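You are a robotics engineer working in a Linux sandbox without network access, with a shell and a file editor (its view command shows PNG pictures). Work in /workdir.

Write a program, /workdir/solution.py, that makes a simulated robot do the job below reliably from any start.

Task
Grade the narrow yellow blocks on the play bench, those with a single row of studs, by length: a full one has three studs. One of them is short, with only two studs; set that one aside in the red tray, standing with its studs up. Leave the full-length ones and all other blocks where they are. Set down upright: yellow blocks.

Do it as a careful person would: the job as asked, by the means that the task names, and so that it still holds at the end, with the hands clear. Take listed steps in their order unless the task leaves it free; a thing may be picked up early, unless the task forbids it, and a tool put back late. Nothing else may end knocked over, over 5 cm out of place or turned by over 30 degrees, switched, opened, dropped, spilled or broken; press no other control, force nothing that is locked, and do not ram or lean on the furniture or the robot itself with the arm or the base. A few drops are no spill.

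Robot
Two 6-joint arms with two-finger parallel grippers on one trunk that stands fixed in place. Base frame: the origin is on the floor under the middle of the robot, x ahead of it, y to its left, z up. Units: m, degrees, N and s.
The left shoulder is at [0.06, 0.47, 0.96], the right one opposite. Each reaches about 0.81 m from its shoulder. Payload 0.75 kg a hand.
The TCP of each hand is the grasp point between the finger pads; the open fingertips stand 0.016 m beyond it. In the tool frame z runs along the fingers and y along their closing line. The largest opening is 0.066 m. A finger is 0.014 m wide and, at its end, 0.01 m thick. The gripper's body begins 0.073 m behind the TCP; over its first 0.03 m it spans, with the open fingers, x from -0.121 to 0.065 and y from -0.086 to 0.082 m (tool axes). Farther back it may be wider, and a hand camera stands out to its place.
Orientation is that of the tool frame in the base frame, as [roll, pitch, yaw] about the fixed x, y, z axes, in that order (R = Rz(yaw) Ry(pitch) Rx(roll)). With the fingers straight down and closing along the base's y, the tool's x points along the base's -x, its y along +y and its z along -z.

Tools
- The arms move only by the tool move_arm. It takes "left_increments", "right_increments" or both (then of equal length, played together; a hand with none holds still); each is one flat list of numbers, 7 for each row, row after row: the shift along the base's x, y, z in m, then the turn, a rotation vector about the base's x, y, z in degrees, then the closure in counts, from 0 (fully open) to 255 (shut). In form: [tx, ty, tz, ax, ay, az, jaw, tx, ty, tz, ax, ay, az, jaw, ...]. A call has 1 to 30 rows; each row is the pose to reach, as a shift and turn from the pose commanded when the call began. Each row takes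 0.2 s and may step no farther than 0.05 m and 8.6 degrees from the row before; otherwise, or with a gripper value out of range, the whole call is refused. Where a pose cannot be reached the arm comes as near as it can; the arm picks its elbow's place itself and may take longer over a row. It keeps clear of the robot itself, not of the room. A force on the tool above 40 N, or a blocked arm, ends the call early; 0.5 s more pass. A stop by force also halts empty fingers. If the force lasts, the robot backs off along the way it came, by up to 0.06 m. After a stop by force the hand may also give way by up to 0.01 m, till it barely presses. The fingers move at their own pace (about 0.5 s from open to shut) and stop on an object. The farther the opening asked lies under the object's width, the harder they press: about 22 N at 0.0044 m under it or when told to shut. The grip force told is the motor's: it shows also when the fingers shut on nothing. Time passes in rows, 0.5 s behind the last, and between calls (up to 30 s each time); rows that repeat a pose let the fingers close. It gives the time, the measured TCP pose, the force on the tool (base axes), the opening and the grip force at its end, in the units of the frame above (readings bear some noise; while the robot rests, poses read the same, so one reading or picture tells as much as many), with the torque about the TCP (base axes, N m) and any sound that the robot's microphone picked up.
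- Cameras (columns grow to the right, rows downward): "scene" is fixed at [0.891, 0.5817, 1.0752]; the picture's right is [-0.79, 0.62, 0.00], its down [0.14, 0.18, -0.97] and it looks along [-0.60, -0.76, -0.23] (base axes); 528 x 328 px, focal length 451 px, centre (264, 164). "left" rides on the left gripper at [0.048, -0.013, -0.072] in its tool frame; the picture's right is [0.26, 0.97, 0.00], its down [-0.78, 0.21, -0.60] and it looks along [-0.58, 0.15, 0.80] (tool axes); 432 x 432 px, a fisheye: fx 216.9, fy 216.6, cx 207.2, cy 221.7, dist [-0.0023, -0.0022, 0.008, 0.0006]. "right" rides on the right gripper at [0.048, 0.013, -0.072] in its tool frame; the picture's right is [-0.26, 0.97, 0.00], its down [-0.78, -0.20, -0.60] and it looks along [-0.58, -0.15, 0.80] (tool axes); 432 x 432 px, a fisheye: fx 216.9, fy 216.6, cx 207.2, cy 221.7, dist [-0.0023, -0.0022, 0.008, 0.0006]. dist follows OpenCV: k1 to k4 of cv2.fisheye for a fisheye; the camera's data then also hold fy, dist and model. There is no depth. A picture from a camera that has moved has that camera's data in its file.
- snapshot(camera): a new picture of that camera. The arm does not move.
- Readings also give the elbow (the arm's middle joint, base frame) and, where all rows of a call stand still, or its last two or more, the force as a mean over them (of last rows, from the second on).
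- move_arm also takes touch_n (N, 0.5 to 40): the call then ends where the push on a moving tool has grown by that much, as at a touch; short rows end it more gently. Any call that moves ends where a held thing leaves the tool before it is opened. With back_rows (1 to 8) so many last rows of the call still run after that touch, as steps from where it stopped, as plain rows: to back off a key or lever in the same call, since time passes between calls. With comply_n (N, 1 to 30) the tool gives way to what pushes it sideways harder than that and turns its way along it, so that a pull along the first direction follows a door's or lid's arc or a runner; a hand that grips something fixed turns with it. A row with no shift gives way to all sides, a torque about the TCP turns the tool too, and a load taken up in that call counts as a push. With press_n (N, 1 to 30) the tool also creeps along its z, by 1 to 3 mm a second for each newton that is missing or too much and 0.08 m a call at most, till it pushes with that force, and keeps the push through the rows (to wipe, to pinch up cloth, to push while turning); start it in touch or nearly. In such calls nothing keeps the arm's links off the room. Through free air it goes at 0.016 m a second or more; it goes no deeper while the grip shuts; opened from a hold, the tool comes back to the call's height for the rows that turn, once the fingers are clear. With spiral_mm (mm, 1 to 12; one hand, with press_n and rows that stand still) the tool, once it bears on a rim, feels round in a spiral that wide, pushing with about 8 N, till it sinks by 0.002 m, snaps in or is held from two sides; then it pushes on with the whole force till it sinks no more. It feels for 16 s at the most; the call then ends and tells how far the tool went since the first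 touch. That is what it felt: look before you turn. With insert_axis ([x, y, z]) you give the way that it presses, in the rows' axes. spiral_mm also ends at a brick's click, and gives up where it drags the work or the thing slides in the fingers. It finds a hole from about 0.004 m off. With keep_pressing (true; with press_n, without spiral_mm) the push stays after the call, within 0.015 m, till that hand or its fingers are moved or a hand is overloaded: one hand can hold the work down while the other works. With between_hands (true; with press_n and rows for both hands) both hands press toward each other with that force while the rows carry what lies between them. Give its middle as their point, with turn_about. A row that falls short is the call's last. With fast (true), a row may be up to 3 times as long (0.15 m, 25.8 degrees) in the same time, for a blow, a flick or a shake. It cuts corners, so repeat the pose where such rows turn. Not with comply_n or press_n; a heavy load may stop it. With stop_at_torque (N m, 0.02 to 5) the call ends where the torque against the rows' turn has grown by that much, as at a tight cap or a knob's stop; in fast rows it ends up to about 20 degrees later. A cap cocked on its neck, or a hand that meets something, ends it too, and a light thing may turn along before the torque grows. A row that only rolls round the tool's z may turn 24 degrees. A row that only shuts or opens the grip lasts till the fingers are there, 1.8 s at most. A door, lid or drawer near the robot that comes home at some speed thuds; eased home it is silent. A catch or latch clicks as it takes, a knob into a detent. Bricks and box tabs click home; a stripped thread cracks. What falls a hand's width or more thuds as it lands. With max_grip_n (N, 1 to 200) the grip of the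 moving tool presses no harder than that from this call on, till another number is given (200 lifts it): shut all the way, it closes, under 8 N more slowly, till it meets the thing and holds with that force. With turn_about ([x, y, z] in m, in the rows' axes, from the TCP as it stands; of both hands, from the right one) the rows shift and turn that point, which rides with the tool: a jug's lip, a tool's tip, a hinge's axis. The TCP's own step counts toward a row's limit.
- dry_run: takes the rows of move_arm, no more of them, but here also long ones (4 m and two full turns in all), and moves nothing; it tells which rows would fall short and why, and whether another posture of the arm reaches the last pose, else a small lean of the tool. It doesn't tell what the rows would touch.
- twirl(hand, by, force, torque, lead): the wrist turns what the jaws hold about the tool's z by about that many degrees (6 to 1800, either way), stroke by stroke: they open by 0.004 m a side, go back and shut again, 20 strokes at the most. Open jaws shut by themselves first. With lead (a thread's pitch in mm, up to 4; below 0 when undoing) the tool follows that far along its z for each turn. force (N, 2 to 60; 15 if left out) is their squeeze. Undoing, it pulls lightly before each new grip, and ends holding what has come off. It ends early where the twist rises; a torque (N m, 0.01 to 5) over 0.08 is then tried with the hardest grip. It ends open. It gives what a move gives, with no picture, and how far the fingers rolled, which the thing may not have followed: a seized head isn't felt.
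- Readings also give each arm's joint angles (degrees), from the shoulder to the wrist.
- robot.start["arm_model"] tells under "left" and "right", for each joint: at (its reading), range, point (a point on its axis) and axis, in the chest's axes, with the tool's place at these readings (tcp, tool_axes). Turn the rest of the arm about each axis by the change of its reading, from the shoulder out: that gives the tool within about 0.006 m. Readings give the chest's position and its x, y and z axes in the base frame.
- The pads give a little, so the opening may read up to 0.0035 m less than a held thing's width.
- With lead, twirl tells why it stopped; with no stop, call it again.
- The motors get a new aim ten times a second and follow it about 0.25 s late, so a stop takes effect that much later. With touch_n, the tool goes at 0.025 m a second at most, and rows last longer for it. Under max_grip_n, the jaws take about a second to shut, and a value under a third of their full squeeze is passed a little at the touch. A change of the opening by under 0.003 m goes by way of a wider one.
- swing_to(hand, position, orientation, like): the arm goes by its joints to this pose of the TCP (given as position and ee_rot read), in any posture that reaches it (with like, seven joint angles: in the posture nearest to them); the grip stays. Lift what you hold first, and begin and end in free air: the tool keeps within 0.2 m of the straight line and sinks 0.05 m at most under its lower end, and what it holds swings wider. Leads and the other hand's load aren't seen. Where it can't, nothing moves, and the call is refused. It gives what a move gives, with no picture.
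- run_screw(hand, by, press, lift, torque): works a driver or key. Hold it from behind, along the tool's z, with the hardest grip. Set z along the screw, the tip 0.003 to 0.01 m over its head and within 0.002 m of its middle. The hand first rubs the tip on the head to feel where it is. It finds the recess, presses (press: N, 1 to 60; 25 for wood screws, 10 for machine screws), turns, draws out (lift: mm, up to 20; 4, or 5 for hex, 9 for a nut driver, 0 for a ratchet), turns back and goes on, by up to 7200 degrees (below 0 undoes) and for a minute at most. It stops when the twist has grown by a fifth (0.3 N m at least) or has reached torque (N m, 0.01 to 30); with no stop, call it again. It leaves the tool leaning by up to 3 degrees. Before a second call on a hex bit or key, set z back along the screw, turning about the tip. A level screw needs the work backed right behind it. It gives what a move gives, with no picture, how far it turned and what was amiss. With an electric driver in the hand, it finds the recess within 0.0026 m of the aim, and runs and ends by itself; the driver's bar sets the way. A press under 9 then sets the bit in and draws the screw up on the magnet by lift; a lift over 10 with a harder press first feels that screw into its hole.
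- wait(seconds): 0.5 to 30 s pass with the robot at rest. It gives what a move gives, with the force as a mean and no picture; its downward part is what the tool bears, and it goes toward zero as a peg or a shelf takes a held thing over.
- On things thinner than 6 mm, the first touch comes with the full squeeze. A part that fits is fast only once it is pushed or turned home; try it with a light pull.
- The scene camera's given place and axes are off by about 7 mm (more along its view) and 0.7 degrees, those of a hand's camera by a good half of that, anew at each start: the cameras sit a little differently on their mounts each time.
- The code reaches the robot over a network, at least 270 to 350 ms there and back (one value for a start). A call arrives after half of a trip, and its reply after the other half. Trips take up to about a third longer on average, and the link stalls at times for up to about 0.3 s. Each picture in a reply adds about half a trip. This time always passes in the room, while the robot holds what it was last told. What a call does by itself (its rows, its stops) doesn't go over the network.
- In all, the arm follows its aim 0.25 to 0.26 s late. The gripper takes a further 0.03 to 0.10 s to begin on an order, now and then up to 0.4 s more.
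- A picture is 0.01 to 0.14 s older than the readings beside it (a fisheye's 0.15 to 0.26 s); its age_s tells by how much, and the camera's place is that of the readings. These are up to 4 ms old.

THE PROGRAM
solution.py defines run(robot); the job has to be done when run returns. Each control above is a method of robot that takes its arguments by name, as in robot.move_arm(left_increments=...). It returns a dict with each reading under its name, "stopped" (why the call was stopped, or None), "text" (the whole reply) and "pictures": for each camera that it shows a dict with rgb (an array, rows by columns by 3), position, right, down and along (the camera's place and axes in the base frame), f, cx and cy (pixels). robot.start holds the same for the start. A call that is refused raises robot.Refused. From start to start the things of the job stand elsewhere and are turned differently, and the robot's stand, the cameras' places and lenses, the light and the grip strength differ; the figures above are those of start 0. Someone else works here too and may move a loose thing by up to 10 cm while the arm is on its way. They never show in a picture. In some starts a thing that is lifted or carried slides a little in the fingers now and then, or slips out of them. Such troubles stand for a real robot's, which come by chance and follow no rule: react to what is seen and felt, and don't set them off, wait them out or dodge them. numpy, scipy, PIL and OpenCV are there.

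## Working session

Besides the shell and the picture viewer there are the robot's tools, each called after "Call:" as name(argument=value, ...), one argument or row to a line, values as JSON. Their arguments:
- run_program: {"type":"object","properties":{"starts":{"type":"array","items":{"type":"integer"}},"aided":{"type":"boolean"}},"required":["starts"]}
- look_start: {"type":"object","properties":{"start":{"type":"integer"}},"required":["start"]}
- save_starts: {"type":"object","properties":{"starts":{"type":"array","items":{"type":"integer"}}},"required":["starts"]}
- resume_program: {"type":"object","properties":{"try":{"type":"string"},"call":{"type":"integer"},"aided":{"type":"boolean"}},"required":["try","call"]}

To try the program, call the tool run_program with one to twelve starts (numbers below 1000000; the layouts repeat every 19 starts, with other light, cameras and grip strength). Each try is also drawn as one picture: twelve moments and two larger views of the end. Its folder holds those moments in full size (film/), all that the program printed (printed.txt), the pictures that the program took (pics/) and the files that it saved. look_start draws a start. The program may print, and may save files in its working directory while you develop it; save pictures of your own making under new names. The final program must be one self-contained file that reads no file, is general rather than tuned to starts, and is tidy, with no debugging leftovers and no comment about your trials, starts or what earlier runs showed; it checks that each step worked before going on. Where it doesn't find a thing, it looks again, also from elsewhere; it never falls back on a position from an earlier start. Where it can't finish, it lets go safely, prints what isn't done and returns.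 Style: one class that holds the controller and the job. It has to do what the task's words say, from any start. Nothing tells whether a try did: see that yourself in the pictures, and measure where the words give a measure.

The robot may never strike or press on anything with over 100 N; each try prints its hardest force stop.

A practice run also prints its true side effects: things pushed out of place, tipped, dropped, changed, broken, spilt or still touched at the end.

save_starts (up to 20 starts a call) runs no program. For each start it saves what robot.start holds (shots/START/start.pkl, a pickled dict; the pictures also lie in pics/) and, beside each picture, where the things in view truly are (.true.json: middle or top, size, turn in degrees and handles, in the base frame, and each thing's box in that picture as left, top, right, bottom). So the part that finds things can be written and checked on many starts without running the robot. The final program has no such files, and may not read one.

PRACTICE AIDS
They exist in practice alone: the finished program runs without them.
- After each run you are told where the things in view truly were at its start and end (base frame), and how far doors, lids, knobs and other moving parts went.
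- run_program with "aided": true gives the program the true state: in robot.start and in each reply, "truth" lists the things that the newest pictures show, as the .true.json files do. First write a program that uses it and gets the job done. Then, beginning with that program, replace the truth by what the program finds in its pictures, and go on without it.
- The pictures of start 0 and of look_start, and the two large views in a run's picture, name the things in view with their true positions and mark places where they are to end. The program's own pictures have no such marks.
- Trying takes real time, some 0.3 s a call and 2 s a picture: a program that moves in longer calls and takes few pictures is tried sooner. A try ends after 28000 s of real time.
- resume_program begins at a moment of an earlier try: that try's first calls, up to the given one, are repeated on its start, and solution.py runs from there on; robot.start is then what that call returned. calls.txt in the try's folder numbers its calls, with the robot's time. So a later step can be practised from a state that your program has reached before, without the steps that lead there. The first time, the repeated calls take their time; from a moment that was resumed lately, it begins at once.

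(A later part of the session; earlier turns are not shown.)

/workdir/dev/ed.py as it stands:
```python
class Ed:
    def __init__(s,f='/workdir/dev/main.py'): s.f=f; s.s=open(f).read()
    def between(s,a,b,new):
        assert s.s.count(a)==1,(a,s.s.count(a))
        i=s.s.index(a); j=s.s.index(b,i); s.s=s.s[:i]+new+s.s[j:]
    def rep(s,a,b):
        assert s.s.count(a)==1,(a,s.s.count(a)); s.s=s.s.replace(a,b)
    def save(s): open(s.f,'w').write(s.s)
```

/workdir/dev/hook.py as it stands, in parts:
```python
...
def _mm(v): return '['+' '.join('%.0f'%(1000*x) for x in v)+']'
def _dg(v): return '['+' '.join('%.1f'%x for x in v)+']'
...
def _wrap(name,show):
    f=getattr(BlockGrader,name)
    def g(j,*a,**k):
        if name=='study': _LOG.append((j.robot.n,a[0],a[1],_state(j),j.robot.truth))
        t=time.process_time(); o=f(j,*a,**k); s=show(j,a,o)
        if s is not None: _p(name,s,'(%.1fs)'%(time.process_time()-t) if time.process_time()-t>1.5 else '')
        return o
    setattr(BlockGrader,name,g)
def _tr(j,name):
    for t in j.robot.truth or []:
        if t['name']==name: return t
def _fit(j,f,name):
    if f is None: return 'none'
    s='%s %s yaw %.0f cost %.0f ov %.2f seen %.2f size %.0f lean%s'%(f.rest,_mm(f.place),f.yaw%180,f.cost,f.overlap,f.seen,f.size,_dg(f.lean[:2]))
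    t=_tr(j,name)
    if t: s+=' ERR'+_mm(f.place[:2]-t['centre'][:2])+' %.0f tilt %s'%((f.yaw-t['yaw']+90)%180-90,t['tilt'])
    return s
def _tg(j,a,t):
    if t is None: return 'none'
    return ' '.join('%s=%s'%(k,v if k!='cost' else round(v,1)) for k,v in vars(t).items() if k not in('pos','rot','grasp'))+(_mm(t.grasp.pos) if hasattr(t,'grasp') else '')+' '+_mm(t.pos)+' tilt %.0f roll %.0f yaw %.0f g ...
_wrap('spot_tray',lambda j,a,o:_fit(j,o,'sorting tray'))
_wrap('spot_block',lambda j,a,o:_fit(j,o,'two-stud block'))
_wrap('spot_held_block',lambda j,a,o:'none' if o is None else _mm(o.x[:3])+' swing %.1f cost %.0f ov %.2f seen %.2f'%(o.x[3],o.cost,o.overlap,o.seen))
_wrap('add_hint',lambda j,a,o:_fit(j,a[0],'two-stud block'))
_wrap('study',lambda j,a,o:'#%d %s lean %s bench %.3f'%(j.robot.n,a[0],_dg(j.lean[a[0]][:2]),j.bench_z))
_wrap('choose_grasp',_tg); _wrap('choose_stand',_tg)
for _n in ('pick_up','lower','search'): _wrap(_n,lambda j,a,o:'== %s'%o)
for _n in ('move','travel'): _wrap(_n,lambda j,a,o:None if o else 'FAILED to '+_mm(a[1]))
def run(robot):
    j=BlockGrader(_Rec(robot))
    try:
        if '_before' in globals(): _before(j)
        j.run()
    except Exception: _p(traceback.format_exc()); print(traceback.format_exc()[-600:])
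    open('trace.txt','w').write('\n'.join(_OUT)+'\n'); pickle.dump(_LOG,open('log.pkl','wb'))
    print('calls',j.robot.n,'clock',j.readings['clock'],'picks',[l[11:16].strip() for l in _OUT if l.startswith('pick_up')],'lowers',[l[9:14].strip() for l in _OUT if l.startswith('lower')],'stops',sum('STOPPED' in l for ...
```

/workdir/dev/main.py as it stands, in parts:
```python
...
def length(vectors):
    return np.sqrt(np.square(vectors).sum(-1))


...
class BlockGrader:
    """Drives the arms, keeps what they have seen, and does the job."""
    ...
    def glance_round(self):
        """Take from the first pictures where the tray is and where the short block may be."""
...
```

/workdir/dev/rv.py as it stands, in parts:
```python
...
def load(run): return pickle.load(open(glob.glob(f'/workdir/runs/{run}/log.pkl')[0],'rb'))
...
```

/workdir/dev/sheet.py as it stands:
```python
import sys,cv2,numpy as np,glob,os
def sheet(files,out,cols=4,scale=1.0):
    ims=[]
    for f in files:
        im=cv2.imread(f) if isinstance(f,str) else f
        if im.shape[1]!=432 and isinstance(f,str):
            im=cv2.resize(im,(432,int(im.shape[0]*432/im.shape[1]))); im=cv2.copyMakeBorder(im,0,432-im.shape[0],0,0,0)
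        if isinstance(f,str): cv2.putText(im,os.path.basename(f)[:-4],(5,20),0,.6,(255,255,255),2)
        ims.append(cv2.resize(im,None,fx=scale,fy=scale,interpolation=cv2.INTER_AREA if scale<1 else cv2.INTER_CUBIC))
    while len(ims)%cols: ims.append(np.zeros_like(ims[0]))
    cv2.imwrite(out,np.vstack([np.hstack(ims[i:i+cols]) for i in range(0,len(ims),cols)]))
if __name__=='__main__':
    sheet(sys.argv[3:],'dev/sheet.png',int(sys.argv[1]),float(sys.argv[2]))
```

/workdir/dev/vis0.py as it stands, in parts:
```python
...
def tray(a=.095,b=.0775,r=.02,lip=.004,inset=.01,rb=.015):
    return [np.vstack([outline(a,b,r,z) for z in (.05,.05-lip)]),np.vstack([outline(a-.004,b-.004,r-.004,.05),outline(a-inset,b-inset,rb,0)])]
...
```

```bash
cd /workdir/dev; cat > ev3.py <<'E'
from rv import *
for s in map(int,sys.argv[1:]):
    st=pickle.load(open(f'../shots/{s}/start.pkl','rb')); T=json.load(open(f'../shots/{s}/pics/000_scene.true.json'))['things']
    b=[t for t in T if t['name']=='two-stud block']; t=[t for t in T if t['name']=='tray red']
    j=BlockGrader(SimpleNamespace(start=st)); t0=time.time(); j.glance_round()
    H=sorted((d,round(1000*length(p[:2]-b[0]['centre'][:2]))) for d,p in j.hints['block']) if b else []
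    print(s,'tray',(1000*(j.tray.place[:2]-t[0]['top'][:2])).round() if j.tray and t else j.tray and 'found','block',(j.block.rest,round(1000*length(j.block.place[:2]-b[0]['centre'][:2])),round(j.block.cost)) if j.block else None,'hints',' '.join('%.0f:%d'%h for h in H[:5]),'%.0fs'%(time.time()-t0),flush=True)
E
export OMP_NUM_THREADS=1; python ev3.py $(seq 0 18) > /tmp/a.txt 2>&1 & python ev3.py $(seq 100 118) > /tmp/b.txt 2>&1; wait; cat /tmp/a.txt /tmp/b.txt; cd ..; python dev/t3.py
```

```text
0 tray [6. 8.] block None hints 9:10 147:432 8s
1 tray [ 2. -1.] block ('upright', 17, 10) hints 8:5 70:27 154:387 252:128 14s
2 tray [-7.  2.] block None hints 22:30 164:301 12s
3 tray [2. 8.] block None hints 9:4 23:25 64:584 147:284 207:323 18s
4 tray [-4.  5.] block None hints 6:10 12:29 15:10 58:297 164:510 18s
5 tray [ -4. -14.] block None hints 8:20 10:9 36:134 49:41 80:333 12s
6 tray [12.  7.] block None hints 10:14 14:19 49:174 153:36 10s
7 tray [-7.  4.] block None hints 8:22 11:32 12:39 185:178 186:411 14s
8 tray [-7. -8.] block None hints 11:21 13:15 42:20 134:173 143:449 11s
9 tray [2. 5.] block None hints 21:20 23:15 43:186 96:9 9s
10 tray [5. 5.] block ('upright', 7, 8) hints 14:28 20:20 10s
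11 tray [-8. -3.] block None hints 13:23 62:16 9s
12 tray [-2.  8.] block None hints 6:8 18:7 30:2 115:332 7s
13 tray [ 4. -3.] block None hints 10:25 12:12 31:9 46:295 142:537 13s
14 tray [-5. -8.] block None hints 10:2 33:25 44:230 46:14 79:369 13s
15 tray [8. 3.] block ('upright', 9, 10) hints 86:32 164:409 171:383 13s
16 tray [ 3. -3.] block None hints 8:17 8:7 9:21 40:179 57:243 11s
17 tray [11.  9.] block None hints 10:10 164:403 194:183 22s
18 tray [ 5. 15.] block ('upright', 3, 9) hints 76:422 125:180 126:72 13s
100 tray [-12.  -7.] block None hints 9:8 24:9 8s
101 tray [5. 6.] block ('upright', 4, 7) hints 53:24 79:16 9s
102 tray [ -1. -12.] block None hints 7:13 9:13 35:169 52:36 11s
103 tray [-9. -3.] block None hints 15:9 22:8 42:25 50:170 131:432 13s
104 tray [10. -2.] block None hints 7:10 34:3 67:45 167:240 15s
105 tray [-1.  3.] block None hints 30:202 64:12 16s
106 tray [-4. -3.] block None hints 24:10 26:26 119:300 167:291 11s
107 tray [-5.  8.] block ('upright', 16, 11) hints 15:12 60:5 5s
108 tray [-3.  1.] block None hints 7:5 13:21 128:194 147:361 190:178 13s
109 tray [ -1. -10.] block None hints 8:5 12:26 16s
110 tray [14.  9.] block None hints 9:10 12:11 43:64 44:212 10s
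111 tray [-8. -2.] block None hints 9:11 13:29 208:323 259:219 13s
112 tray [-0. 11.] block ('upright', 8, 10) hints 16:12 25:13 10s
113 tray [5. 9.] block ('upright', 8, 8) hints 20:22 54:9 116:175 11s
114 tray [ 5. 11.] block None hints 12:17 50:24 134:61 137:533 161:402 10s
115 tray [-3.  0.] block None hints 9:9 14:21 14:16 40:195 67:462 13s
116 tray [2. 3.] block None hints 11:18 44:169 6s
117 tray [-3.  8.] block None hints 10:4 11:9 17:32 35:213 54:259 9s
118 tray [-4. -0.] block None hints 10:12 11:4 155:68 218:203 18s
0 7.1 9.6s r[ 0  0 27] tilt+38 roll 0 gap27 -> upright [0.5  0.01] tilt+38 roll 0 gap23 | l[ 0  0 27] tilt+24 roll 2 gap19 -> TRAY [0.57 0.14] tilt+23 roll 0 gap19
1 1.2 5.2s l[ 0  0 27] tilt+23 roll 0 gap32 -> TRAY [0.34 0.14] tilt+23 roll 0 gap18
2 1.3 5.8s r[ 0  0 27] tilt+23 roll 0 gap32 -> TRAY [0.42 0.06] tilt+23 roll 0 gap17
3 3.6 8.3s r[ 0  0 27] tilt -7 roll 0 gap36 -> upright [ 0.42 -0.01] tilt -7 roll 0 gap36 | l[ 0  0 27] tilt +7 roll 0 gap37 -> TRAY [0.48 0.2 ] tilt +7 roll 0 gap23
4 2.6 3.4s l[ 0  0 27] tilt+25 roll 4 gap29 -> TRAY [0.38 0.14] tilt+23 roll 0 gap18
5 3.6 6.7s r[ 0  0 27] tilt+15 roll 0 gap35 -> upright [0.44 0.01] tilt+15 roll 0 gap25 | l[ 0  0 27] tilt+15 roll 0 gap25 -> TRAY [0.43 0.18] tilt+15 roll 0 gap24
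6 3.2 10.5s r[ 0  0 27] tilt +0 roll 0 gap39 -> upright [ 0.38 -0.03] tilt +0 roll 0 gap24 | l[ 0  0 27] tilt +8 roll 1 gap23 -> TRAY [0.39 0.15] tilt +7 roll 0 gap26
7 3.2 10.2s r[ 0  0 27] tilt -7 roll 0 gap36 -> upright [ 0.42 -0.01] tilt -7 roll 0 gap36 | l[ 0  0 27] tilt +7 roll 0 gap37 -> TRAY [0.46 0.2 ] tilt +7 roll 0 gap38
8 0.7 3.0s r[ 0  0 27] tilt+15 roll 0 gap17 -> TRAY [0.4 0. ] tilt+15 roll 0 gap28
9 0.1 4.5s r[ 0  0 27] tilt +7 roll 0 gap37 -> TRAY [0.32 0.06] tilt +7 roll 0 gap25
10 1.4 3.4s r[ 0  0 27] tilt+23 roll 0 gap32 -> TRAY [0.37 0.1 ] tilt+23 roll 0 gap17
11 11.2 3.0s r[-18   0  29] tilt+30 roll 0 gap10 -> TRAY [0.43 0.09] tilt+31 roll 0 gap12
12 0.3 5.3s l[ 0  0 27] tilt -8 roll 1 gap35 -> TRAY [0.42 0.2 ] tilt -7 roll 0 gap23
13 1.0 4.6s l[ 0  0 27] tilt+23 roll 0 gap32 -> TRAY [0.43 0.14] tilt+23 roll 0 gap18
14 3.4 8.5s r[ 0  0 27] tilt -7 roll 0 gap36 -> upright [ 0.42 -0.01] tilt -7 roll 0 gap27 | l[ 0  0 27] tilt +7 roll 0 gap21 -> TRAY [0.43 0.13] tilt +7 roll 0 gap24
15 0.1 4.0s r[ 0  0 27] tilt +7 roll 0 gap22 -> TRAY [0.37 0.02] tilt +7 roll 0 gap22
16 3.5 9.8s r[ 0  0 27] tilt +0 roll 0 gap39 -> upright [ 0.42 -0.03] tilt +0 roll 0 gap39 | l[ 0  0 27] tilt+15 roll 0 gap24 -> TRAY [0.39 0.15] tilt+15 roll 0 gap22
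17 3.6 7.6s r[ 0  0 27] tilt +7 roll 0 gap37 -> upright [ 0.44 -0.01] tilt +7 roll 0 gap32 | l[ 0  0 27] tilt+15 roll 0 gap24 -> TRAY [0.4  0.16] tilt+15 roll 0 gap22
18 0.2 3.2s r[ 0  0 27] tilt +0 roll 0 gap39 -> TRAY [ 0.39 -0.  ] tilt +0 roll 0 gap23
```

```bash
cd /workdir; python - <<'E'
import sys; sys.path.insert(0,'dev')
from ed import Ed
e=Ed('/workdir/dev/hook.py')
e.between("def _fit(j,f,name):","def _tg(",'''def _fit(j,f,name):
    if f is None: return 'none'
    s='%s %s yaw %.0f c%.0f o%.2f f%.2f b%.2f s%.0f lean%s'%(f.rest,_mm(f.place),f.yaw%180,f.cost,f.overlap,f.filled,f.backed,f.size,_dg(f.lean[:2]))
    t=_tr(j,name)
    if t: s+=' ERR'+_mm(f.place[:2]-(t.get('centre') or t['top'])[:2])+' %.0f tilt %s'%((f.yaw-t['yaw']+90)%180-90,t.get('tilt'))
    return s
''')
e.rep("_fit(j,o,'sorting tray')","o and _fit(j,o,'tray red')")
e.between("_wrap('spot_held_block'","_wrap('add_hint'","for _n in ('unmoved_block','moved_block'): _wrap(_n,lambda j,a,o:'used' if o else None)\n")
e.rep("('pick_up','lower','search')","('pick_up','lower','search','reach_round')")
e.rep("print('calls',j.robot.n,","print('calls',j.robot.n,'looks',j.looks,")
e.save()
E
rm -rf runs/006_start3/pics/[1-9]*; cat dev/main.py dev/hook.py > solution.py
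```

```text
(no output)
```

Call:
run_program(
  starts=[0,1,2,3,4,5,6,7,8,10,12,13],
  aided=true,
)

```text
start 0: the program ran to its end; ended at 344 s after 130 calls; force stops 0; side effects: none; picture: runs/008_start0/film.png
truly, at the start (base frame, m): two-stud block middle [0.53, -0.188, 0.789], turned -113.0 degrees; tray red top [0.562, 0.138, 0.764], turned 165.0 degrees; sorting tray middle [0.562, 0.138, 0.785], turned 165.0 degrees; three-stud block middle [0.605, -0.34, 0.789], turned -90.0 degrees
truly, at the end (base frame, m): two-stud block middle [0.576, 0.14, 0.793], turned -90.0 degrees; tray red top [0.562, 0.138, 0.764], turned 165.0 degrees; three-stud block middle [0.576, -0.51, 0.776], turned -90.0 degrees; three-stud block middle [0.605, -0.34, 0.789], turned -90.0 degrees
truly, parts that move: middle bench drawer slides from 0 (shut) to 360 (open) mm: 0 at the start, 0 to 0 on the way, 0 at the end; left bench drawer slides from 0 (shut) to 360 (open) mm: 0 at the start, 0 to 0 on the way, 0 at the end
Done: the short yellow block stands upright in the red tray.
calls 130 looks 36 clock 344.2 picks ['True', 'True'] lowers ['True', 'True'] stops 0

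start 1: the program ran to its end; ended at 111 s after 37 calls; force stops 0; side effects: none; picture: runs/008_start1/film.png
truly, at the start (base frame, m): two-stud block middle [0.334, -0.119, 0.789], turned 106.0 degrees; tray red top [0.342, 0.138, 0.764], turned -53.0 degrees; sorting tray middle [0.342, 0.138, 0.785], turned -53.0 degrees; three-stud block middle [0.355, -0.29, 0.789], turned -90.0 degrees; sorting tray middle [0.555, 0.19, 0.785], turned -91.0 degrees; eight-stud block middle [0.535, -0.157, 0.789], turned -102.0 degrees; square block middle [0.541, -0.024, 0.789], turned -42.0 degrees; square block middle [0.527, -0.291, 0.789], turned -53.0 degrees; square block middle [0.649, -0.032, 0.789], turned -70.0 degrees; three-stud block middle [0.65, -0.162, 0.789], turned -127.0 degrees; three-stud block middle [0.326, -0.46, 0.776], turned -90.0 degrees; two-stud block middle [0.647, -0.264, 0.789], turned -90.0 degrees; two-stud block middle [0.543, -0.395, 0.776], turned -92.0 degrees; sorting tray middle [0.735, 0.19, 0.785], turned -89.0 degrees
truly, at the end (base frame, m): two-stud block middle [0.348, 0.134, 0.793], turned 62.0 degrees; tray red top [0.342, 0.138, 0.764], turned -53.0 degrees; three-stud block middle [0.326, -0.46, 0.776], turned -90.0 degrees; three-stud block middle [0.355, -0.29, 0.789], turned -90.0 degrees; square block middle [0.532, -0.516, 0.789], turned -42.0 degrees; two-stud block middle [0.543, -0.395, 0.776], turned -92.0 degrees; square block middle [0.527, -0.291, 0.789], turned -53.0 degrees; eight-stud block middle [0.533, -0.64, 0.789], turned -47.0 degrees; sorting tray middle [0.342, 0.138, 0.785], turned -53.0 degrees
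Done: the short yellow block stands upright in the red tray.
calls 37 looks 7 clock 110.5 picks ['True'] lowers ['True'] stops 0

start 2: the program ran to its end; ended at 104 s after 34 calls; force stops 0; side effects: none; picture: runs/008_start2/film.png
truly, at the start (base frame, m): two-stud block middle [0.573, -0.26, 0.789], turned 78.0 degrees; tray red top [0.433, 0.063, 0.764], turned -170.0 degrees; sorting tray middle [0.433, 0.063, 0.785], turned -170.0 degrees; three-stud block middle [0.476, -0.61, 0.776], turned -90.0 degrees
truly, at the end (base frame, m): two-stud block middle [0.412, 0.051, 0.793], turned 61.0 degrees; tray red top [0.434, 0.065, 0.764], turned -170.0 degrees; three-stud block middle [0.505, -0.44, 0.789], turned -90.0 degrees; three-stud block middle [0.476, -0.61, 0.776], turned -90.0 degrees
truly, parts that move: middle bench drawer slides from 0 (shut) to 360 (open) mm: 0 at the start, 0 to 0 on the way, 0 at the end; left bench drawer slides from 0 (shut) to 360 (open) mm: 0 at the start, 0 to 0 on the way, 0 at the end
Done: the short yellow block stands upright in the red tray.
calls 34 looks 6 clock 103.9 picks ['True'] lowers ['True'] stops 0

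start 3: the program ran to its end; ended at 190 s after 67 calls; force stops 0; side effects: none; picture: runs/008_start3/film.png
truly, at the start (base frame, m): two-stud block middle [0.422, -0.089, 0.789], turned -108.0 degrees; tray red top [0.476, 0.199, 0.764], turned 43.0 degrees; sorting tray middle [0.476, 0.199, 0.785], turned 43.0 degrees; three-stud block middle [0.505, -0.29, 0.789], turned -90.0 degrees; eight-stud block middle [0.685, -0.157, 0.789], turned -102.0 degrees; square block middle [0.691, -0.024, 0.789], turned -42.0 degrees; sorting tray middle [0.705, 0.19, 0.785], turned -91.0 degrees; three-stud block middle [0.476, -0.46, 0.776], turned -90.0 degrees; square block middle [0.677, -0.291, 0.789], turned -53.0 degrees
truly, at the end (base frame, m): two-stud block middle [0.49, 0.204, 0.793], turned -134.0 degrees; tray red top [0.476, 0.199, 0.764], turned 43.0 degrees; three-stud block middle [0.476, -0.46, 0.776], turned -90.0 degrees; three-stud block middle [0.505, -0.29, 0.789], turned -90.0 degrees; sorting tray middle [0.476, 0.199, 0.785], turned 43.0 degrees
truly, parts that move: left bench drawer slides from 0 (shut) to 360 (open) mm: 0 at the start, 0 to 0 on the way, 0 at the end; middle bench drawer slides from 0 (shut) to 360 (open) mm: 0 at the start, 0 to 0 on the way, 0 at the end
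Done: the short yellow block stands upright in the red tray.
calls 67 looks 14 clock 190.2 picks ['True', 'True'] lowers ['True', 'True'] stops 0

start 4: the program ran to its end; ended at 130 s after 42 calls; force stops 0; side effects: none; picture: runs/008_start4/film.png
truly, at the start (base frame, m): two-stud block middle [0.333, -0.105, 0.789], turned -117.0 degrees; tray red top [0.378, 0.142, 0.764], turned -79.0 degrees; sorting tray middle [0.378, 0.142, 0.785], turned -79.0 degrees; three-stud block middle [0.405, -0.34, 0.789], turned -90.0 degrees; eight-stud block middle [0.585, -0.207, 0.789], turned -102.0 degrees; square block middle [0.591, -0.074, 0.789], turned -42.0 degrees; square block middle [0.577, -0.341, 0.789], turned -53.0 degrees; square block middle [0.699, -0.082, 0.789], turned -70.0 degrees
truly, at the end (base frame, m): two-stud block middle [0.377, 0.147, 0.793], turned -136.0 degrees; tray red top [0.378, 0.142, 0.764], turned -79.0 degrees; three-stud block middle [0.376, -0.51, 0.776], turned -90.0 degrees; three-stud block middle [0.405, -0.34, 0.789], turned -90.0 degrees; square block middle [0.577, -0.341, 0.789], turned -53.0 degrees; two-stud block middle [0.593, -0.445, 0.776], turned -92.0 degrees; square block middle [0.582, -0.566, 0.789], turned -42.0 degrees; sorting tray middle [0.378, 0.142, 0.785], turned -79.0 degrees
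Done: the short yellow block stands upright in the red tray.
calls 42 looks 8 clock 130.3 picks ['True'] lowers ['True'] stops 0

start 5: the program ran to its end; ended at 206 s after 73 calls; force stops 0; side effects: none; picture: runs/008_start5/film.png
truly, at the start (base frame, m): two-stud block middle [0.47, -0.125, 0.789], turned -75.0 degrees; tray red top [0.427, 0.182, 0.764], turned 49.0 degrees; sorting tray middle [0.427, 0.182, 0.785], turned 49.0 degrees; three-stud block middle [0.455, -0.29, 0.789], turned -90.0 degrees; sorting tray middle [0.655, 0.19, 0.785], turned -91.0 degrees; square block middle [0.641, -0.024, 0.789], turned -42.0 degrees; left bench drawer middle [0.523, 0.145, 0.632], slid to 0.0 (shut 0.0, open 0.36)
truly, at the end (base frame, m): two-stud block middle [0.4, 0.166, 0.793], turned -129.0 degrees; tray red top [0.427, 0.181, 0.764], turned 49.0 degrees; three-stud block middle [0.426, -0.46, 0.776], turned -90.0 degrees; three-stud block middle [0.455, -0.29, 0.789], turned -90.0 degrees; sorting tray middle [0.427, 0.181, 0.785], turned 49.0 degrees
truly, parts that move: left bench drawer slides from 0 (shut) to 360 (open) mm: 0 at the start, 0 to 0 on the way, 0 at the end; middle bench drawer slides from 0 (shut) to 360 (open) mm: 0 at the start, 0 to 0 on the way, 0 at the end
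Done: the short yellow block stands upright in the red tray.
calls 73 looks 15 clock 206.3 picks ['True', 'True'] lowers ['True', 'True'] stops 0

start 6: the program ran to its end; ended at 195 s after 68 calls; force stops 0; side effects: none; picture: runs/008_start6/film.png
truly, at the start (base frame, m): two-stud block middle [0.404, -0.152, 0.789], turned 31.0 degrees; tray red top [0.386, 0.146, 0.764], turned -144.0 degrees; sorting tray middle [0.386, 0.146, 0.785], turned -144.0 degrees; three-stud block middle [0.455, -0.34, 0.789], turned -90.0 degrees; sorting tray middle [0.655, 0.14, 0.785], turned -91.0 degrees; left bench drawer middle [0.523, 0.095, 0.632], slid to 0.0 (shut 0.0, open 0.36); square block middle [0.641, -0.074, 0.789], turned -42.0 degrees; eight-stud block middle [0.635, -0.207, 0.789], turned -102.0 degrees; square block middle [0.627, -0.341, 0.789], turned -53.0 degrees; three-stud block middle [0.426, -0.51, 0.776], turned -90.0 degrees
truly, at the end (base frame, m): two-stud block middle [0.384, 0.147, 0.793], turned 19.0 degrees; tray red top [0.386, 0.146, 0.764], turned -145.0 degrees; three-stud block middle [0.426, -0.51, 0.776], turned -90.0 degrees; three-stud block middle [0.455, -0.34, 0.789], turned -90.0 degrees; sorting tray middle [0.386, 0.146, 0.785], turned -145.0 degrees
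truly, parts that move: left bench drawer slides from 0 (shut) to 360 (open) mm: 0 at the start, 0 to 0 on the way, 0 at the end
Done: the short yellow block stands upright in the red tray.
calls 68 looks 12 clock 194.4 picks ['True', 'True'] lowers ['True', 'True'] stops 0

start 7: the program ran to its end; ended at 182 s after 63 calls; force stops 0; side effects: none; picture: runs/008_start7/film.png
truly, at the start (base frame, m): two-stud block middle [0.396, -0.117, 0.789], turned 7.0 degrees; tray red top [0.463, 0.196, 0.764], turned -89.0 degrees; three-stud block middle [0.455, -0.29, 0.789], turned -90.0 degrees; sorting tray middle [0.463, 0.196, 0.785], turned -89.0 degrees
truly, at the end (base frame, m): two-stud block middle [0.457, 0.201, 0.793], turned -26.0 degrees; tray red top [0.463, 0.196, 0.764], turned -89.0 degrees; three-stud block middle [0.426, -0.46, 0.776], turned -90.0 degrees; three-stud block middle [0.455, -0.29, 0.789], turned -90.0 degrees; sorting tray middle [0.463, 0.196, 0.785], turned -89.0 degrees; square block middle [0.632, -0.516, 0.789], turned -42.0 degrees
truly, parts that move: left bench drawer slides from 0 (shut) to 360 (open) mm: 0 at the start, 0 to 0 on the way, 0 at the end; middle bench drawer slides from 0 (shut) to 360 (open) mm: 0 at the start, 0 to 0 on the way, 0 at the end
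Done: the short yellow block stands upright in the red tray.
calls 63 looks 13 clock 182.3 picks ['True', 'True'] lowers ['True', 'True'] stops 0

start 8: the program ran to its end; ended at 163 s after 50 calls; force stops 0; side effects: none; picture: runs/008_start8/film.png
truly, at the start (base frame, m): two-stud block middle [0.48, -0.155, 0.789], turned 47.0 degrees; tray red top [0.404, 0.005, 0.764], turned 81.0 degrees; three-stud block middle [0.455, -0.34, 0.789], turned -90.0 degrees; sorting tray middle [0.404, 0.005, 0.785], turned 81.0 degrees; three-stud block middle [0.426, -0.51, 0.776], turned -90.0 degrees; square block middle [0.627, -0.341, 0.789], turned -53.0 degrees; eight-stud block middle [0.635, -0.207, 0.789], turned -102.0 degrees; two-stud block middle [0.643, -0.445, 0.776], turned -92.0 degrees; square block middle [0.641, -0.074, 0.789], turned -42.0 degrees; sorting tray middle [0.655, 0.14, 0.785], turned -91.0 degrees; square block middle [0.632, -0.566, 0.789], turned -42.0 degrees; two-stud block middle [0.747, -0.314, 0.789], turned -90.0 degrees; left bench drawer middle [0.523, 0.095, 0.632], slid to 0.0 (shut 0.0, open 0.36); three-stud block middle [0.75, -0.212, 0.789], turned -127.0 degrees; three-stud block middle [0.749, -0.425, 0.776], turned -118.0 degrees
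truly, at the end (base frame, m): two-stud block middle [0.403, -0.004, 0.793], turned 28.0 degrees; tray red top [0.405, 0.006, 0.764], turned 81.0 degrees; three-stud block middle [0.426, -0.51, 0.776], turned -90.0 degrees; three-stud block middle [0.455, -0.34, 0.789], turned -90.0 degrees
truly, parts that move: left bench drawer slides from 0 (shut) to 360 (open) mm: 0 at the start, 0 to 0 on the way, 0 at the end
Done: the short yellow block stands upright in the red tray.
calls 50 looks 12 clock 163.0 picks ['True'] lowers ['True'] stops 0

start 10: the program ran to its end; ended at 400 s after 159 calls; force stops 0; side effects: none; picture: runs/008_start10/film.png
truly, at the start (base frame, m): two-stud block middle [0.453, -0.063, 0.789], turned 84.0 degrees; tray red top [0.377, 0.106, 0.764], turned 73.0 degrees; three-stud block middle [0.455, -0.29, 0.789], turned -90.0 degrees; sorting tray middle [0.377, 0.106, 0.785], turned 73.0 degrees; eight-stud block middle [0.635, -0.157, 0.789], turned -102.0 degrees; square block middle [0.641, -0.024, 0.789], turned -42.0 degrees; square block middle [0.627, -0.291, 0.789], turned -53.0 degrees; sorting tray middle [0.655, 0.19, 0.785], turned -91.0 degrees; three-stud block middle [0.75, -0.162, 0.789], turned -127.0 degrees; three-stud block middle [0.426, -0.46, 0.776], turned -90.0 degrees; square block middle [0.749, -0.032, 0.789], turned -70.0 degrees; two-stud block middle [0.643, -0.395, 0.776], turned -92.0 degrees; two-stud block middle [0.747, -0.264, 0.789], turned -90.0 degrees
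truly, at the end (base frame, m): two-stud block middle [0.376, 0.156, 0.793], turned 88.0 degrees; tray red top [0.378, 0.106, 0.764], turned 72.0 degrees; three-stud block middle [0.426, -0.46, 0.776], turned -90.0 degrees; three-stud block middle [0.455, -0.29, 0.789], turned -90.0 degrees; square block middle [0.632, -0.516, 0.789], turned -42.0 degrees
Done: the short yellow block stands upright in the red tray.
calls 159 looks 32 clock 399.7 picks ['True', 'True', 'True', 'True'] lowers ['False', 'True', 'True', 'False', 'True', 'True'] stops 0

start 12: the program ran to its end; ended at 117 s after 41 calls; force stops 0; side effects: none; picture: runs/008_start12/film.png
truly, at the start (base frame, m): two-stud block middle [0.348, -0.051, 0.789], turned 66.0 degrees; tray red top [0.419, 0.195, 0.764], turned 28.0 degrees; sorting tray middle [0.419, 0.195, 0.785], turned 28.0 degrees; three-stud block middle [0.455, -0.24, 0.789], turned -90.0 degrees; sorting tray middle [0.655, 0.24, 0.785], turned -91.0 degrees
truly, at the end (base frame, m): two-stud block middle [0.422, 0.19, 0.793], turned 30.0 degrees; tray red top [0.419, 0.195, 0.764], turned 28.0 degrees; three-stud block middle [0.426, -0.41, 0.776], turned -90.0 degrees; three-stud block middle [0.455, -0.24, 0.789], turned -90.0 degrees; sorting tray middle [0.419, 0.195, 0.785], turned 28.0 degrees; square block middle [0.632, -0.466, 0.789], turned -42.0 degrees
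truly, parts that move: left bench drawer slides from 0 (shut) to 360 (open) mm: 0 at the start, 0 to 0 on the way, 0 at the end; middle bench drawer slides from 0 (shut) to 360 (open) mm: 0 at the start, 0 to 0 on the way, 0 at the end
Done: the short yellow block stands upright in the red tray.
calls 41 looks 7 clock 116.4 picks ['True'] lowers ['True'] stops 0

start 13: the program ran to its end; ended at 208 s after 72 calls; force stops 0; side effects: none; picture: runs/008_start13/film.png
truly, at the start (base frame, m): two-stud block middle [0.363, -0.105, 0.789], turned 120.0 degrees; tray red top [0.429, 0.135, 0.764], turned -63.0 degrees; sorting tray middle [0.429, 0.135, 0.785], turned -63.0 degrees; three-stud block middle [0.455, -0.34, 0.789], turned -90.0 degrees; square block middle [0.641, -0.074, 0.789], turned -42.0 degrees; eight-stud block middle [0.635, -0.207, 0.789], turned -102.0 degrees; square block middle [0.627, -0.341, 0.789], turned -53.0 degrees
truly, at the end (base frame, m): two-stud block middle [0.426, 0.135, 0.793], turned 121.0 degrees; tray red top [0.431, 0.134, 0.764], turned -63.0 degrees; three-stud block middle [0.426, -0.51, 0.776], turned -90.0 degrees; three-stud block middle [0.455, -0.34, 0.789], turned -90.0 degrees
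truly, parts that move: left bench drawer slides from 0 (shut) to 360 (open) mm: 0 at the start, 0 to 0 on the way, 0 at the end; middle bench drawer slides from 0 (shut) to 360 (open) mm: 0 at the start, 0 to 0 on the way, 0 at the end
Done: the short yellow block stands upright in the red tray.
calls 72 looks 13 clock 208.2 picks ['True', 'True'] lowers ['True', 'True'] stops 0
```

```bash
cd /workdir; grep -v '^study\|add_hint\|   #' runs/008_start10/trace.txt | cut -c1-150 | grep -v "^spot_tray" | head -90
```

```text
spot_block upright [449 -69 770] yaw 86 c8 o0.97 f1.00 b0.95 s46 lean[1.5 -0.4] ERR[-4 -6] 2 tilt 0 (1.7s)
spot_block none (1.7s)
spot_block upright [452 -72 769] yaw 86 c7 o0.98 f1.00 b1.00 s61 lean[0.6 -0.6] ERR[-1 -9] 2 tilt 0 (1.7s)
search == True (2.7s)
choose_grasp hand=right needs=block cost=1.3[0 0 27] [452 -72 796] tilt 23 roll -0 yaw 86 gap 32 (2.5s)
spot_block upright [449 -77 764] yaw 87 c11 o0.97 f1.00 b1.00 s65 lean[-1.0 -0.4] ERR[-4 -14] 3 tilt 0 (1.7s)
choose_grasp hand=right needs=block cost=1.1[0 0 27] [449 -77 791] tilt 23 roll 0 yaw 87 gap 32 (2.2s)
spot_block upright [451 -74 763] yaw 86 c20 o0.98 f0.99 b1.00 s91 lean[0.4 -0.4] ERR[-2 -11] 2 tilt 0 (2.1s)
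choose_grasp hand=right needs=block cost=0.9[0 0 27] [451 -74 790] tilt 23 roll 0 yaw 86 gap 32 (2.2s)
reach_round == True 
pick_up == True (12.8s)
choose_stand hand=right rest=upright needs=tray cost=0.4 [365 91 802] tilt 23 roll 0 yaw 75 gap 21 
choose_stand hand=right rest=upright needs=None cost=19.4 [440 -70 790] tilt 23 roll 0 yaw 75 gap 32 
choose_stand hand=right rest=upright needs=None cost=14.7 [380 -30 790] tilt 23 roll 0 yaw 75 gap 26 (1.6s)
choose_stand hand=right rest=upright needs=None cost=13.7 [380 -30 790] tilt 23 roll 0 yaw 75 gap 26 
choose_stand hand=right rest=upright needs=None cost=13.7 [380 -30 790] tilt 23 roll 0 yaw 75 gap 26 
move FAILED to [380 -30 816] 
lower == False 
choose_stand hand=right rest=upright needs=None cost=13.3 [400 -50 790] tilt 23 roll 0 yaw 120 gap 30 (1.6s)
choose_stand hand=right rest=upright needs=None cost=13.1 [400 -50 790] tilt 23 roll 0 yaw 120 gap 30 (1.7s)
choose_stand hand=right rest=upright needs=None cost=13.1 [400 -50 790] tilt 23 roll 0 yaw 120 gap 30 
lower == True 
spot_block upright [394 -48 770] yaw 118 c7 o0.98 f1.00 b1.00 s58 lean[0.8 -0.5] ERR[1 -11] 2 tilt 0 (1.7s)
search == True (2.3s)
choose_grasp hand=right needs=block cost=2.4[0 0 27] [394 -48 797] tilt -22 roll 0 yaw -62 gap 20 (2.8s)
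spot_block upright [394 -43 768] yaw 119 c16 o0.97 f1.00 b1.00 s62 lean[1.1 0.3] ERR[1 -6] 3 tilt 0 
choose_grasp hand=right needs=block cost=6.3[0 0 27] [394 -43 795] tilt -22 roll -0 yaw -61 gap 14 (2.7s)
spot_block upright [396 -44 765] yaw 119 c17 o0.98 f0.99 b1.00 s76 lean[0.3 -0.1] ERR[3 -7] 3 tilt 0 (1.5s)
choose_grasp hand=right needs=block cost=7.0[-18 0 29] [405 -60 794] tilt 15 roll -0 yaw 119 gap 16 (2.3s)
spot_block upright [397 -54 769] yaw 119 c13 o0.98 f1.00 b1.00 s58 lean[-1.4 -1.1] ERR[4 -17] 3 tilt 0 
choose_grasp hand=right needs=block cost=4.0[-18 0 29] [405 -69 798] tilt 15 roll -0 yaw 119 gap 21 (2.7s)
unmoved_block used 
spot_block upright [395 -50 766] yaw 119 c12 o0.98 f1.00 b1.00 s80 lean[-0.2 -0.4] ERR[2 -13] 3 tilt 0 (2.7s)
choose_grasp hand=right needs=block cost=3.9[-18 0 29] [404 -66 795] tilt 15 roll -0 yaw 119 gap 18 (2.2s)
reach_round == True 
pick_up == True (22.5s)
choose_stand hand=right rest=upright needs=tray cost=0.3 [368 72 808] tilt 16 roll -0 yaw 75 gap 25 (1.6s)
choose_stand hand=right rest=upright needs=tray cost=0.6 [364 68 805] tilt 15 roll -0 yaw 75 gap 25 
choose_stand hand=right rest=upright needs=tray cost=0.6 [370 66 801] tilt 15 roll -0 yaw 75 gap 24 
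lower == True 
spot_block on end [373 93 760] yaw 74 c3 o0.87 f0.91 b0.85 s60 lean[0.2 -0.5] ERR[0 -3] 3 tilt 0 
search == True (1.7s)
choose_grasp hand=left needs=block cost=7.3[0 0 27] [373 91 793] tilt -15 roll 0 yaw -106 gap 24 (6.0s)
spot_block upright [372 87 755] yaw 73 c7 o0.96 f1.00 b0.89 s56 lean[0.6 -0.3] ERR[-1 -9] 2 tilt 0 
choose_grasp hand=left needs=block cost=0.9[0 0 27] [372 87 782] tilt -15 roll 0 yaw -107 gap 22 (2.5s)
spot_block upright [370 85 756] yaw 74 c44 o0.92 f1.00 b0.78 s77 lean[0.3 1.7] ERR[-3 -11] 3 tilt 0 (1.8s)
choose_grasp hand=left needs=block cost=0.6[0 0 27] [370 85 783] tilt -15 roll -0 yaw -106 gap 22 (2.3s)
reach_round == True 
pick_up == True (15.2s)
choose_stand hand=left rest=upright needs=tray cost=0.1 [375 99 795] tilt -15 roll -0 yaw -105 gap 25 
choose_stand hand=left rest=upright needs=tray cost=0.4 [371 100 799] tilt -15 roll -0 yaw -105 gap 26 (1.7s)
choose_stand hand=left rest=upright needs=tray cost=0.3 [372 103 798] tilt -15 roll -0 yaw -105 gap 23 (1.8s)
move FAILED to [372 103 824] 
lower == False 
choose_stand hand=left rest=upright needs=tray cost=0.1 [372 103 798] tilt -15 roll -0 yaw -105 gap 23 (1.7s)
choose_stand hand=left rest=upright needs=tray cost=0.3 [371 101 799] tilt -15 roll -0 yaw -105 gap 23 
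choose_stand hand=left rest=upright needs=tray cost=0.3 [372 103 798] tilt -15 roll -0 yaw -105 gap 23 
lower == True 
spot_block on end [380 108 751] yaw 72 c3 o0.86 f0.94 b0.73 s55 lean[0.1 -0.3] ERR[3 -6] -2 tilt 0 
search == True (1.6s)
choose_grasp hand=left needs=block cost=6.7[0 0 27] [379 106 784] tilt -15 roll 0 yaw -108 gap 24 (6.8s)
spot_block upright [375 105 757] yaw 75 c9 o0.97 f1.00 b0.94 s58 lean[-0.2 -0.5] ERR[-2 -9] 1 tilt 0 
choose_grasp hand=left needs=block cost=0.6[0 0 27] [375 105 784] tilt -15 roll 0 yaw -105 gap 23 (2.2s)
spot_block upright [374 101 756] yaw 76 c25 o0.91 f1.00 b0.77 s77 lean[-1.4 0.8] ERR[-3 -13] 2 tilt 0 
choose_grasp hand=left needs=block cost=0.9[0 0 27] [374 101 783] tilt -15 roll 0 yaw -104 gap 24 (2.1s)
reach_round == True 
pick_up == True (14.9s)
choose_stand hand=left rest=upright needs=tray cost=0.5 [372 90 795] tilt -15 roll 0 yaw -90 gap 18 (1.7s)
choose_stand hand=left rest=upright needs=tray cost=0.8 [368 91 799] tilt -15 roll 0 yaw -90 gap 20 
choose_stand hand=left rest=upright needs=tray cost=1.9 [370 156 764] tilt -15 roll 0 yaw -90 gap 20 (2.2s)
choose_stand hand=left rest=upright needs=tray cost=2.1 [374 148 759] tilt -15 roll 0 yaw -90 gap 16 (2.1s)
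choose_stand hand=left rest=upright needs=tray cost=1.9 [375 142 770] tilt -15 roll 0 yaw -90 gap 24 (1.9s)
lower == True 
spot_block none (3.2s)
spot_block upright [377 146 760] yaw 90 c9 o0.98 f1.00 b1.00 s55 lean[-1.8 -0.3] ERR[1 -10] 2 tilt 0 
search == True (5.0s)
```

```bash
cd /workdir; grep -v '^study\|add_hint\|   #' runs/008_start0/trace.txt | cut -c1-150 | sed -n 14,90p
```

```text
choose_stand hand=right rest=upright needs=None cost=6.8 [500 -30 783] tilt 23 roll -2 yaw 104 gap 31 
choose_stand hand=right rest=upright needs=None cost=6.8 [500 -30 783] tilt 23 roll -2 yaw 104 gap 31 
lower == True 
spot_tray upright [567 134 752] yaw 167 c61 o0.98 f0.99 b0.58 s104 lean[-0.6 -0.9] ERR[5 -4] 2 tilt None 
spot_block upright [500 -33 756] yaw 104 c8 o0.97 f1.00 b1.00 s58 lean[0.6 0.1] ERR[2 -2] 1 tilt 0 (1.7s)
search == True (2.6s)
choose_grasp hand=left needs=block cost=5.9[0 0 37] [500 -33 793] tilt 31 roll 1 yaw -75 gap 14 (2.2s)
spot_tray upright [568 132 758] yaw 164 c19 o0.99 f1.00 b0.39 s144 lean[-0.9 2.5] ERR[6 -6] -1 tilt None 
spot_block upright [570 -14 760] yaw 107 c23 o0.97 f0.99 b0.90 s67 lean[-1.5 1.9] ERR[-1 -5] -2 tilt 0 (1.5s)
choose_grasp hand=left needs=block cost=24.2[16 0 58] [566 2 818] tilt 40 roll 1 yaw -72 gap 17 (1.8s)
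spot_tray upright [577 126 752] yaw 163 c14 o0.99 f1.00 b0.40 s173 lean[-1.6 0.0] ERR[15 -12] -2 tilt None 
spot_block upright [570 -16 751] yaw 106 c28 o0.96 f0.99 b1.00 s54 lean[0.5 1.0] ERR[-1 -7] -3 tilt 0 (1.5s)
choose_grasp hand=left needs=block cost=24.6[16 0 58] [566 -0 809] tilt 40 roll 2 yaw -73 gap 12 (2.0s)
spot_tray upright [571 130 753] yaw 164 c7 o0.99 f1.00 b0.42 s128 lean[-2.1 0.6] ERR[9 -8] -1 tilt None 
spot_block upright [571 -13 756] yaw 106 c19 o0.98 f0.99 b1.00 s84 lean[-0.4 -0.5] ERR[0 -4] -3 tilt 0 (2.0s)
choose_grasp hand=left needs=block cost=24.2[16 0 58] [567 3 814] tilt 40 roll 2 yaw -73 gap 13 (2.1s)
reach_round == True 
pick_up == True (15.5s)
choose_stand hand=left rest=upright needs=tray cost=1.0 [571 146 815] tilt 38 roll -0 yaw -90 gap 20 
spot_tray upright [565 143 763] yaw 162 c135 o0.96 f0.98 b0.82 s148 lean[-2.8 -1.2] ERR[3 5] -3 tilt None 
choose_stand hand=left rest=upright needs=tray cost=1.7 [574 156 825] tilt 38 roll -0 yaw -90 gap 28 
spot_tray upright [563 142 760] yaw 163 c97 o0.99 f1.00 b0.55 s193 lean[-1.4 0.2] ERR[1 4] -2 tilt None 
choose_stand hand=left rest=upright needs=tray cost=1.2 [573 156 822] tilt 38 roll -0 yaw -90 gap 22 
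lower == True 
spot_tray upright [560 139 767] yaw 163 c25 o0.99 f1.00 b0.86 s208 lean[-1.3 0.2] ERR[-2 1] -2 tilt None 
spot_block none 
spot_tray upright [561 142 767] yaw 163 c29 o0.99 f1.00 b0.66 s194 lean[0.3 -0.1] ERR[-1 4] -2 tilt None 
spot_block none 
spot_tray upright [558 144 767] yaw 163 c46 o0.98 f0.99 b0.53 s176 lean[0.2 0.2] ERR[-4 6] -2 tilt None 
spot_block none 
spot_tray upright [561 138 768] yaw 163 c9 o0.99 f1.00 b0.97 s187 lean[0.3 -0.1] ERR[-1 -0] -2 tilt None 
spot_block none (2.1s)
spot_tray upright [559 140 768] yaw 163 c85 o0.98 f0.99 b0.86 s169 lean[-0.2 0.0] ERR[-3 2] -2 tilt None 
spot_block none 
spot_tray upright [560 135 767] yaw 163 c6 o0.99 f1.00 b0.94 s179 lean[-0.7 0.8] ERR[-2 -3] -2 tilt None 
spot_block none 
spot_tray upright [557 144 767] yaw 163 c47 o0.98 f0.99 b0.52 s175 lean[0.5 -0.3] ERR[-5 6] -2 tilt None 
spot_block none 
spot_tray upright [561 140 768] yaw 163 c22 o0.99 f1.00 b0.74 s196 lean[0.5 -0.9] ERR[-1 2] -2 tilt None 
spot_block none 
spot_block none (3.7s)
spot_tray upright [559 127 760] yaw 164 c99 o0.95 f0.97 b0.73 s134 lean[-1.6 3.0] ERR[-3 -11] -1 tilt None 
spot_block none (4.1s)
spot_block none (4.9s)
spot_tray upright [548 136 763] yaw 164 c20 o0.96 f0.98 b0.35 s99 lean[0.0 0.9] ERR[-14 -2] -1 tilt None 
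spot_block none 
spot_tray upright [561 139 767] yaw 163 c15 o0.99 f1.00 b0.91 s199 lean[0.1 0.0] ERR[-1 1] -2 tilt None 
spot_block none 
spot_block none (3.5s)
spot_block none (6.7s)
spot_block none (3.1s)
spot_block none (2.8s)
spot_tray upright [552 139 764] yaw 164 c42 o0.98 f1.00 b0.35 s93 lean[2.0 1.4] ERR[-10 1] -1 tilt None 
spot_block none (4.4s)
spot_block none (2.6s)
spot_block none (5.1s)
spot_block none (6.4s)
spot_block none (5.0s)
spot_tray upright [559 136 767] yaw 163 c13 o0.99 f1.00 b0.78 s200 lean[-0.0 0.3] ERR[-3 -2] -2 tilt None 
spot_block none 
spot_tray upright [559 139 767] yaw 163 c15 o0.99 f1.00 b0.71 s196 lean[0.4 -0.1] ERR[-3 1] -2 tilt None 
spot_block none 
spot_tray upright [555 141 766] yaw 163 c9 o0.99 f1.00 b0.59 s173 lean[0.1 1.3] ERR[-7 3] -2 tilt None 
spot_block upright [573 125 749] yaw 89 c12 o0.94 f1.00 b0.86 s55 lean[-1.8 0.2] ERR[-3 -15] -1 tilt 0 
search == True (67.6s)
```

```bash
cd /workdir; export OMP_NUM_THREADS=1; grep -A3 "^lower == True" runs/008_start0/trace.txt | head -0; grep "^study\|^lower\|^spot_block" runs/008_start0/trace.txt | cut -c1-60 | sed -n 22,40p; echo; grep "^study\|^lower\|^spot_block\|^spot_tray" runs/008_start10/trace.txt | cut -c1-120 | grep -A3 "lower == True\|on end"; grep -B12 -A1 "^move FAILED" runs/008_start10/trace.txt | grep "#\|FAILED" | cut -c1-130
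```

```text
study #48 left lean [-0.5 0.9] bench 0.756 
study #51 left lean [-0.5 0.9] bench 0.760 
lower == True 
spot_block none 
study #70 left lean [-1.8 1.1] bench 0.767 
spot_block none 
study #72 left lean [-1.8 1.1] bench 0.767 
spot_block none 
study #74 left lean [-1.8 1.1] bench 0.767 
spot_block none (2.1s)
study #76 left lean [-1.5 1.0] bench 0.768 (2.5s)
spot_block none 
study #78 left lean [-1.5 1.0] bench 0.768 
spot_block none 
study #80 left lean [-2.2 1.8] bench 0.767 
spot_block none 
study #82 left lean [-2.2 1.8] bench 0.767 
spot_block none 
study #84 left lean [-1.8 0.9] bench 0.768 

lower == True 
spot_tray upright [320 66 755] yaw 166 c160 o0.95 f0.97 b0.70 s137 lean[-7.1 15.9] ERR[-57 -40] -87 tilt None 
spot_block upright [394 -48 770] yaw 118 c7 o0.98 f1.00 b1.00 s58 lean[0.8 -0.5] ERR[1 -11] 2 tilt 0 (1.7s)
study #42 right lean [0.9 -1.0] bench 0.770 (2.2s)
--
lower == True 
spot_tray upright [375 103 768] yaw 75 c13 o0.99 f1.00 b0.84 s202 lean[0.1 0.3] ERR[-2 -3] 2 tilt None 
spot_block on end [373 93 760] yaw 74 c3 o0.87 f0.91 b0.85 s60 lean[0.2 -0.5] ERR[0 -3] 3 tilt 0 
study #84 left lean [1.5 0.5] bench 0.756 (1.7s)
spot_tray upright [375 97 765] yaw 75 c23 o0.99 f1.00 b0.80 s210 lean[-1.7 0.1] ERR[-2 -9] 2 tilt None 
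spot_block upright [372 87 755] yaw 73 c7 o0.96 f1.00 b0.89 s56 lean[0.6 -0.3] ERR[-1 -9] 2 tilt 0 
--
lower == True 
spot_tray upright [377 103 767] yaw 75 c12 o0.99 f1.00 b0.79 s189 lean[1.5 -0.1] ERR[-0 -3] 2 tilt None 
spot_block on end [380 108 751] yaw 72 c3 o0.86 f0.94 b0.73 s55 lean[0.1 -0.3] ERR[3 -6] -2 tilt 0 
study #124 left lean [1.4 0.5] bench 0.747 (1.6s)
spot_tray upright [375 98 765] yaw 75 c15 o0.99 f1.00 b0.79 s215 lean[-1.2 0.4] ERR[-2 -8] 2 tilt None 
spot_block upright [375 105 757] yaw 75 c9 o0.97 f1.00 b0.94 s58 lean[-0.2 -0.5] ERR[-2 -9] 1 tilt 0 
--
lower == True 
spot_tray upright [378 105 767] yaw 74 c29 o0.99 f1.00 b0.76 s205 lean[0.5 -0.5] ERR[0 -1] 2 tilt None 
spot_block none (3.2s)
study #156 left lean [1.2 0.7] bench 0.767 (3.4s)
   #15 mv r rows 8 t=55.7 [424 -118 918] cmd [73 -163 -7] F [17.0 14.4 -0.7] w 0.0319  
study #16 right lean [0.6 -0.7] bench 0.763 
   #17 mv r rows 4 t=60.7 [369 -83 919] cmd [-58 37 2] F [15.3 14.0 -1.5] w 0.0319  
study #18 right lean [0.6 -0.7] bench 0.763 
   #19 mv r rows 10 t=66.4 [376 -35 874] cmd [13 54 -59] F [-11.1 -15.5 2.0] w 0.0319  
   #20 mv r rows 2 t=67.7 [380 -30 870] cmd [4 3 -4] F [-12.7 -15.7 -0.9] w 0.0319  
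study #21 right lean [0.6 -0.7] bench 0.763 
   #22 mv r rows 7 t=72.8 [386 -23 839] cmd [-3 -3 -57] F [1.4 1.7 20.3] w 0.0319  
move FAILED to [380 -30 816] 
   #93 mv l rows 3 t=251.9 [368 62 936] cmd [-7 -19 43] F [-14.2 22.3 -4.7] w 0.0321  
study #94 left lean [-0.2 0.6] bench 0.752 
   #95 mv l rows 9 t=258.0 [370 103 874] cmd [5 40 -47] F [14.9 -18.9 -2.5] w 0.0321  
   #96 mv l rows 3 t=259.5 [370 101 877] cmd [1 -7 8] F [1.0 -1.4 -8.0] w 0.0321  
study #97 left lean [-0.2 0.6] bench 0.767 
   #98 mv l rows 9 t=265.4 [369 104 832] cmd [-1 9 -71] F [2.0 -3.7 4.6] w 0.0321  
move FAILED to [372 103 824] 
```

```bash
cd /workdir; export OMP_NUM_THREADS=1; grep "^study" runs/008_start10/trace.txt | cut -d' ' -f2 | tr '\n' ' '; python dev/rv.py 008_start0:70,76 008_start10:16,21,42,84,124,156
```

```text
#0 #0 #3 #5 #8 #14 #16 #18 #21 #26 #28 #42 #44 #47 #51 #55 #62 #65 #84 #86 #88 #94 #97 #101 #104 #124 #126 #129 #135 #138 #140 #144 #156 #158   70 tray upright cost 25 ov 0.99 fill 1.00 back 0.86 size 208 [0.56  0.139 0.767] yaw 163 lean [-1.3  0.2] *
  76 tray upright cost 9 ov 0.99 fill 1.00 back 0.97 size 187 [0.561 0.138 0.768] yaw 163 lean [ 0.3 -0.1] *
  76 short on end cost 11 ov 0.93 fill 1.00 back 0.54 size 19 [ 0.75  -0.582  0.761] yaw 47 lean [-0.3  0.3] 
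  16 tray upright cost 130 ov 0.93 fill 0.99 back 0.37 size 90 [0.34  0.113 0.751] yaw 160 lean [4.  3.8] 
  16 tray upright cost 110 ov 0.95 fill 0.99 back 0.44 size 92 [0.346 0.105 0.731] yaw 163 lean [-0.1  1. ] *
  21 tray upright cost 216 ov 0.72 fill 0.99 back 0.35 size 91 [0.315 0.197 0.73 ] yaw 151 lean [18.   7.9] 
  21 tray upright cost 219 ov 0.84 fill 0.87 back 0.59 size 57 [ 0.741 -0.027  0.754] yaw 125 lean [ 9.1 -2.5] 
  21 tray upright cost 134 ov 0.93 fill 0.99 back 0.27 size 140 [0.369 0.091 0.738] yaw 165 lean [ 0.4 -1.1] 
  42 tray upright cost 160 ov 0.95 fill 0.97 back 0.70 size 137 [0.32  0.066 0.755] yaw 166 lean [-7.1 15.9] *
  42 short upright cost 7 ov 0.98 fill 1.00 back 1.00 size 58 [ 0.394 -0.048  0.77 ] yaw 118 lean [ 0.8 -0.5] *
  84 tray upright cost 13 ov 0.99 fill 1.00 back 0.84 size 202 [0.375 0.103 0.768] yaw 75 lean [0.1 0.3] *
  84 short on end cost 3 ov 0.87 fill 0.91 back 0.85 size 60 [0.373 0.093 0.76 ] yaw 74 lean [ 0.2 -0.5] *
  124 tray upright cost 12 ov 0.99 fill 1.00 back 0.79 size 189 [0.377 0.103 0.767] yaw 75 lean [ 1.5 -0.1] *
  124 short on end cost 3 ov 0.86 fill 0.94 back 0.73 size 55 [0.38  0.108 0.751] yaw 72 lean [ 0.1 -0.3] *
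  156 tray upright cost 29 ov 0.99 fill 1.00 back 0.76 size 205 [0.378 0.105 0.767] yaw 74 lean [ 0.5 -0.5] *
  156 short upside down cost 74 ov 0.94 fill 0.99 back 0.49 size 44 [0.57  0.127 0.761] yaw 8 lean [-6.   8.7] 
```

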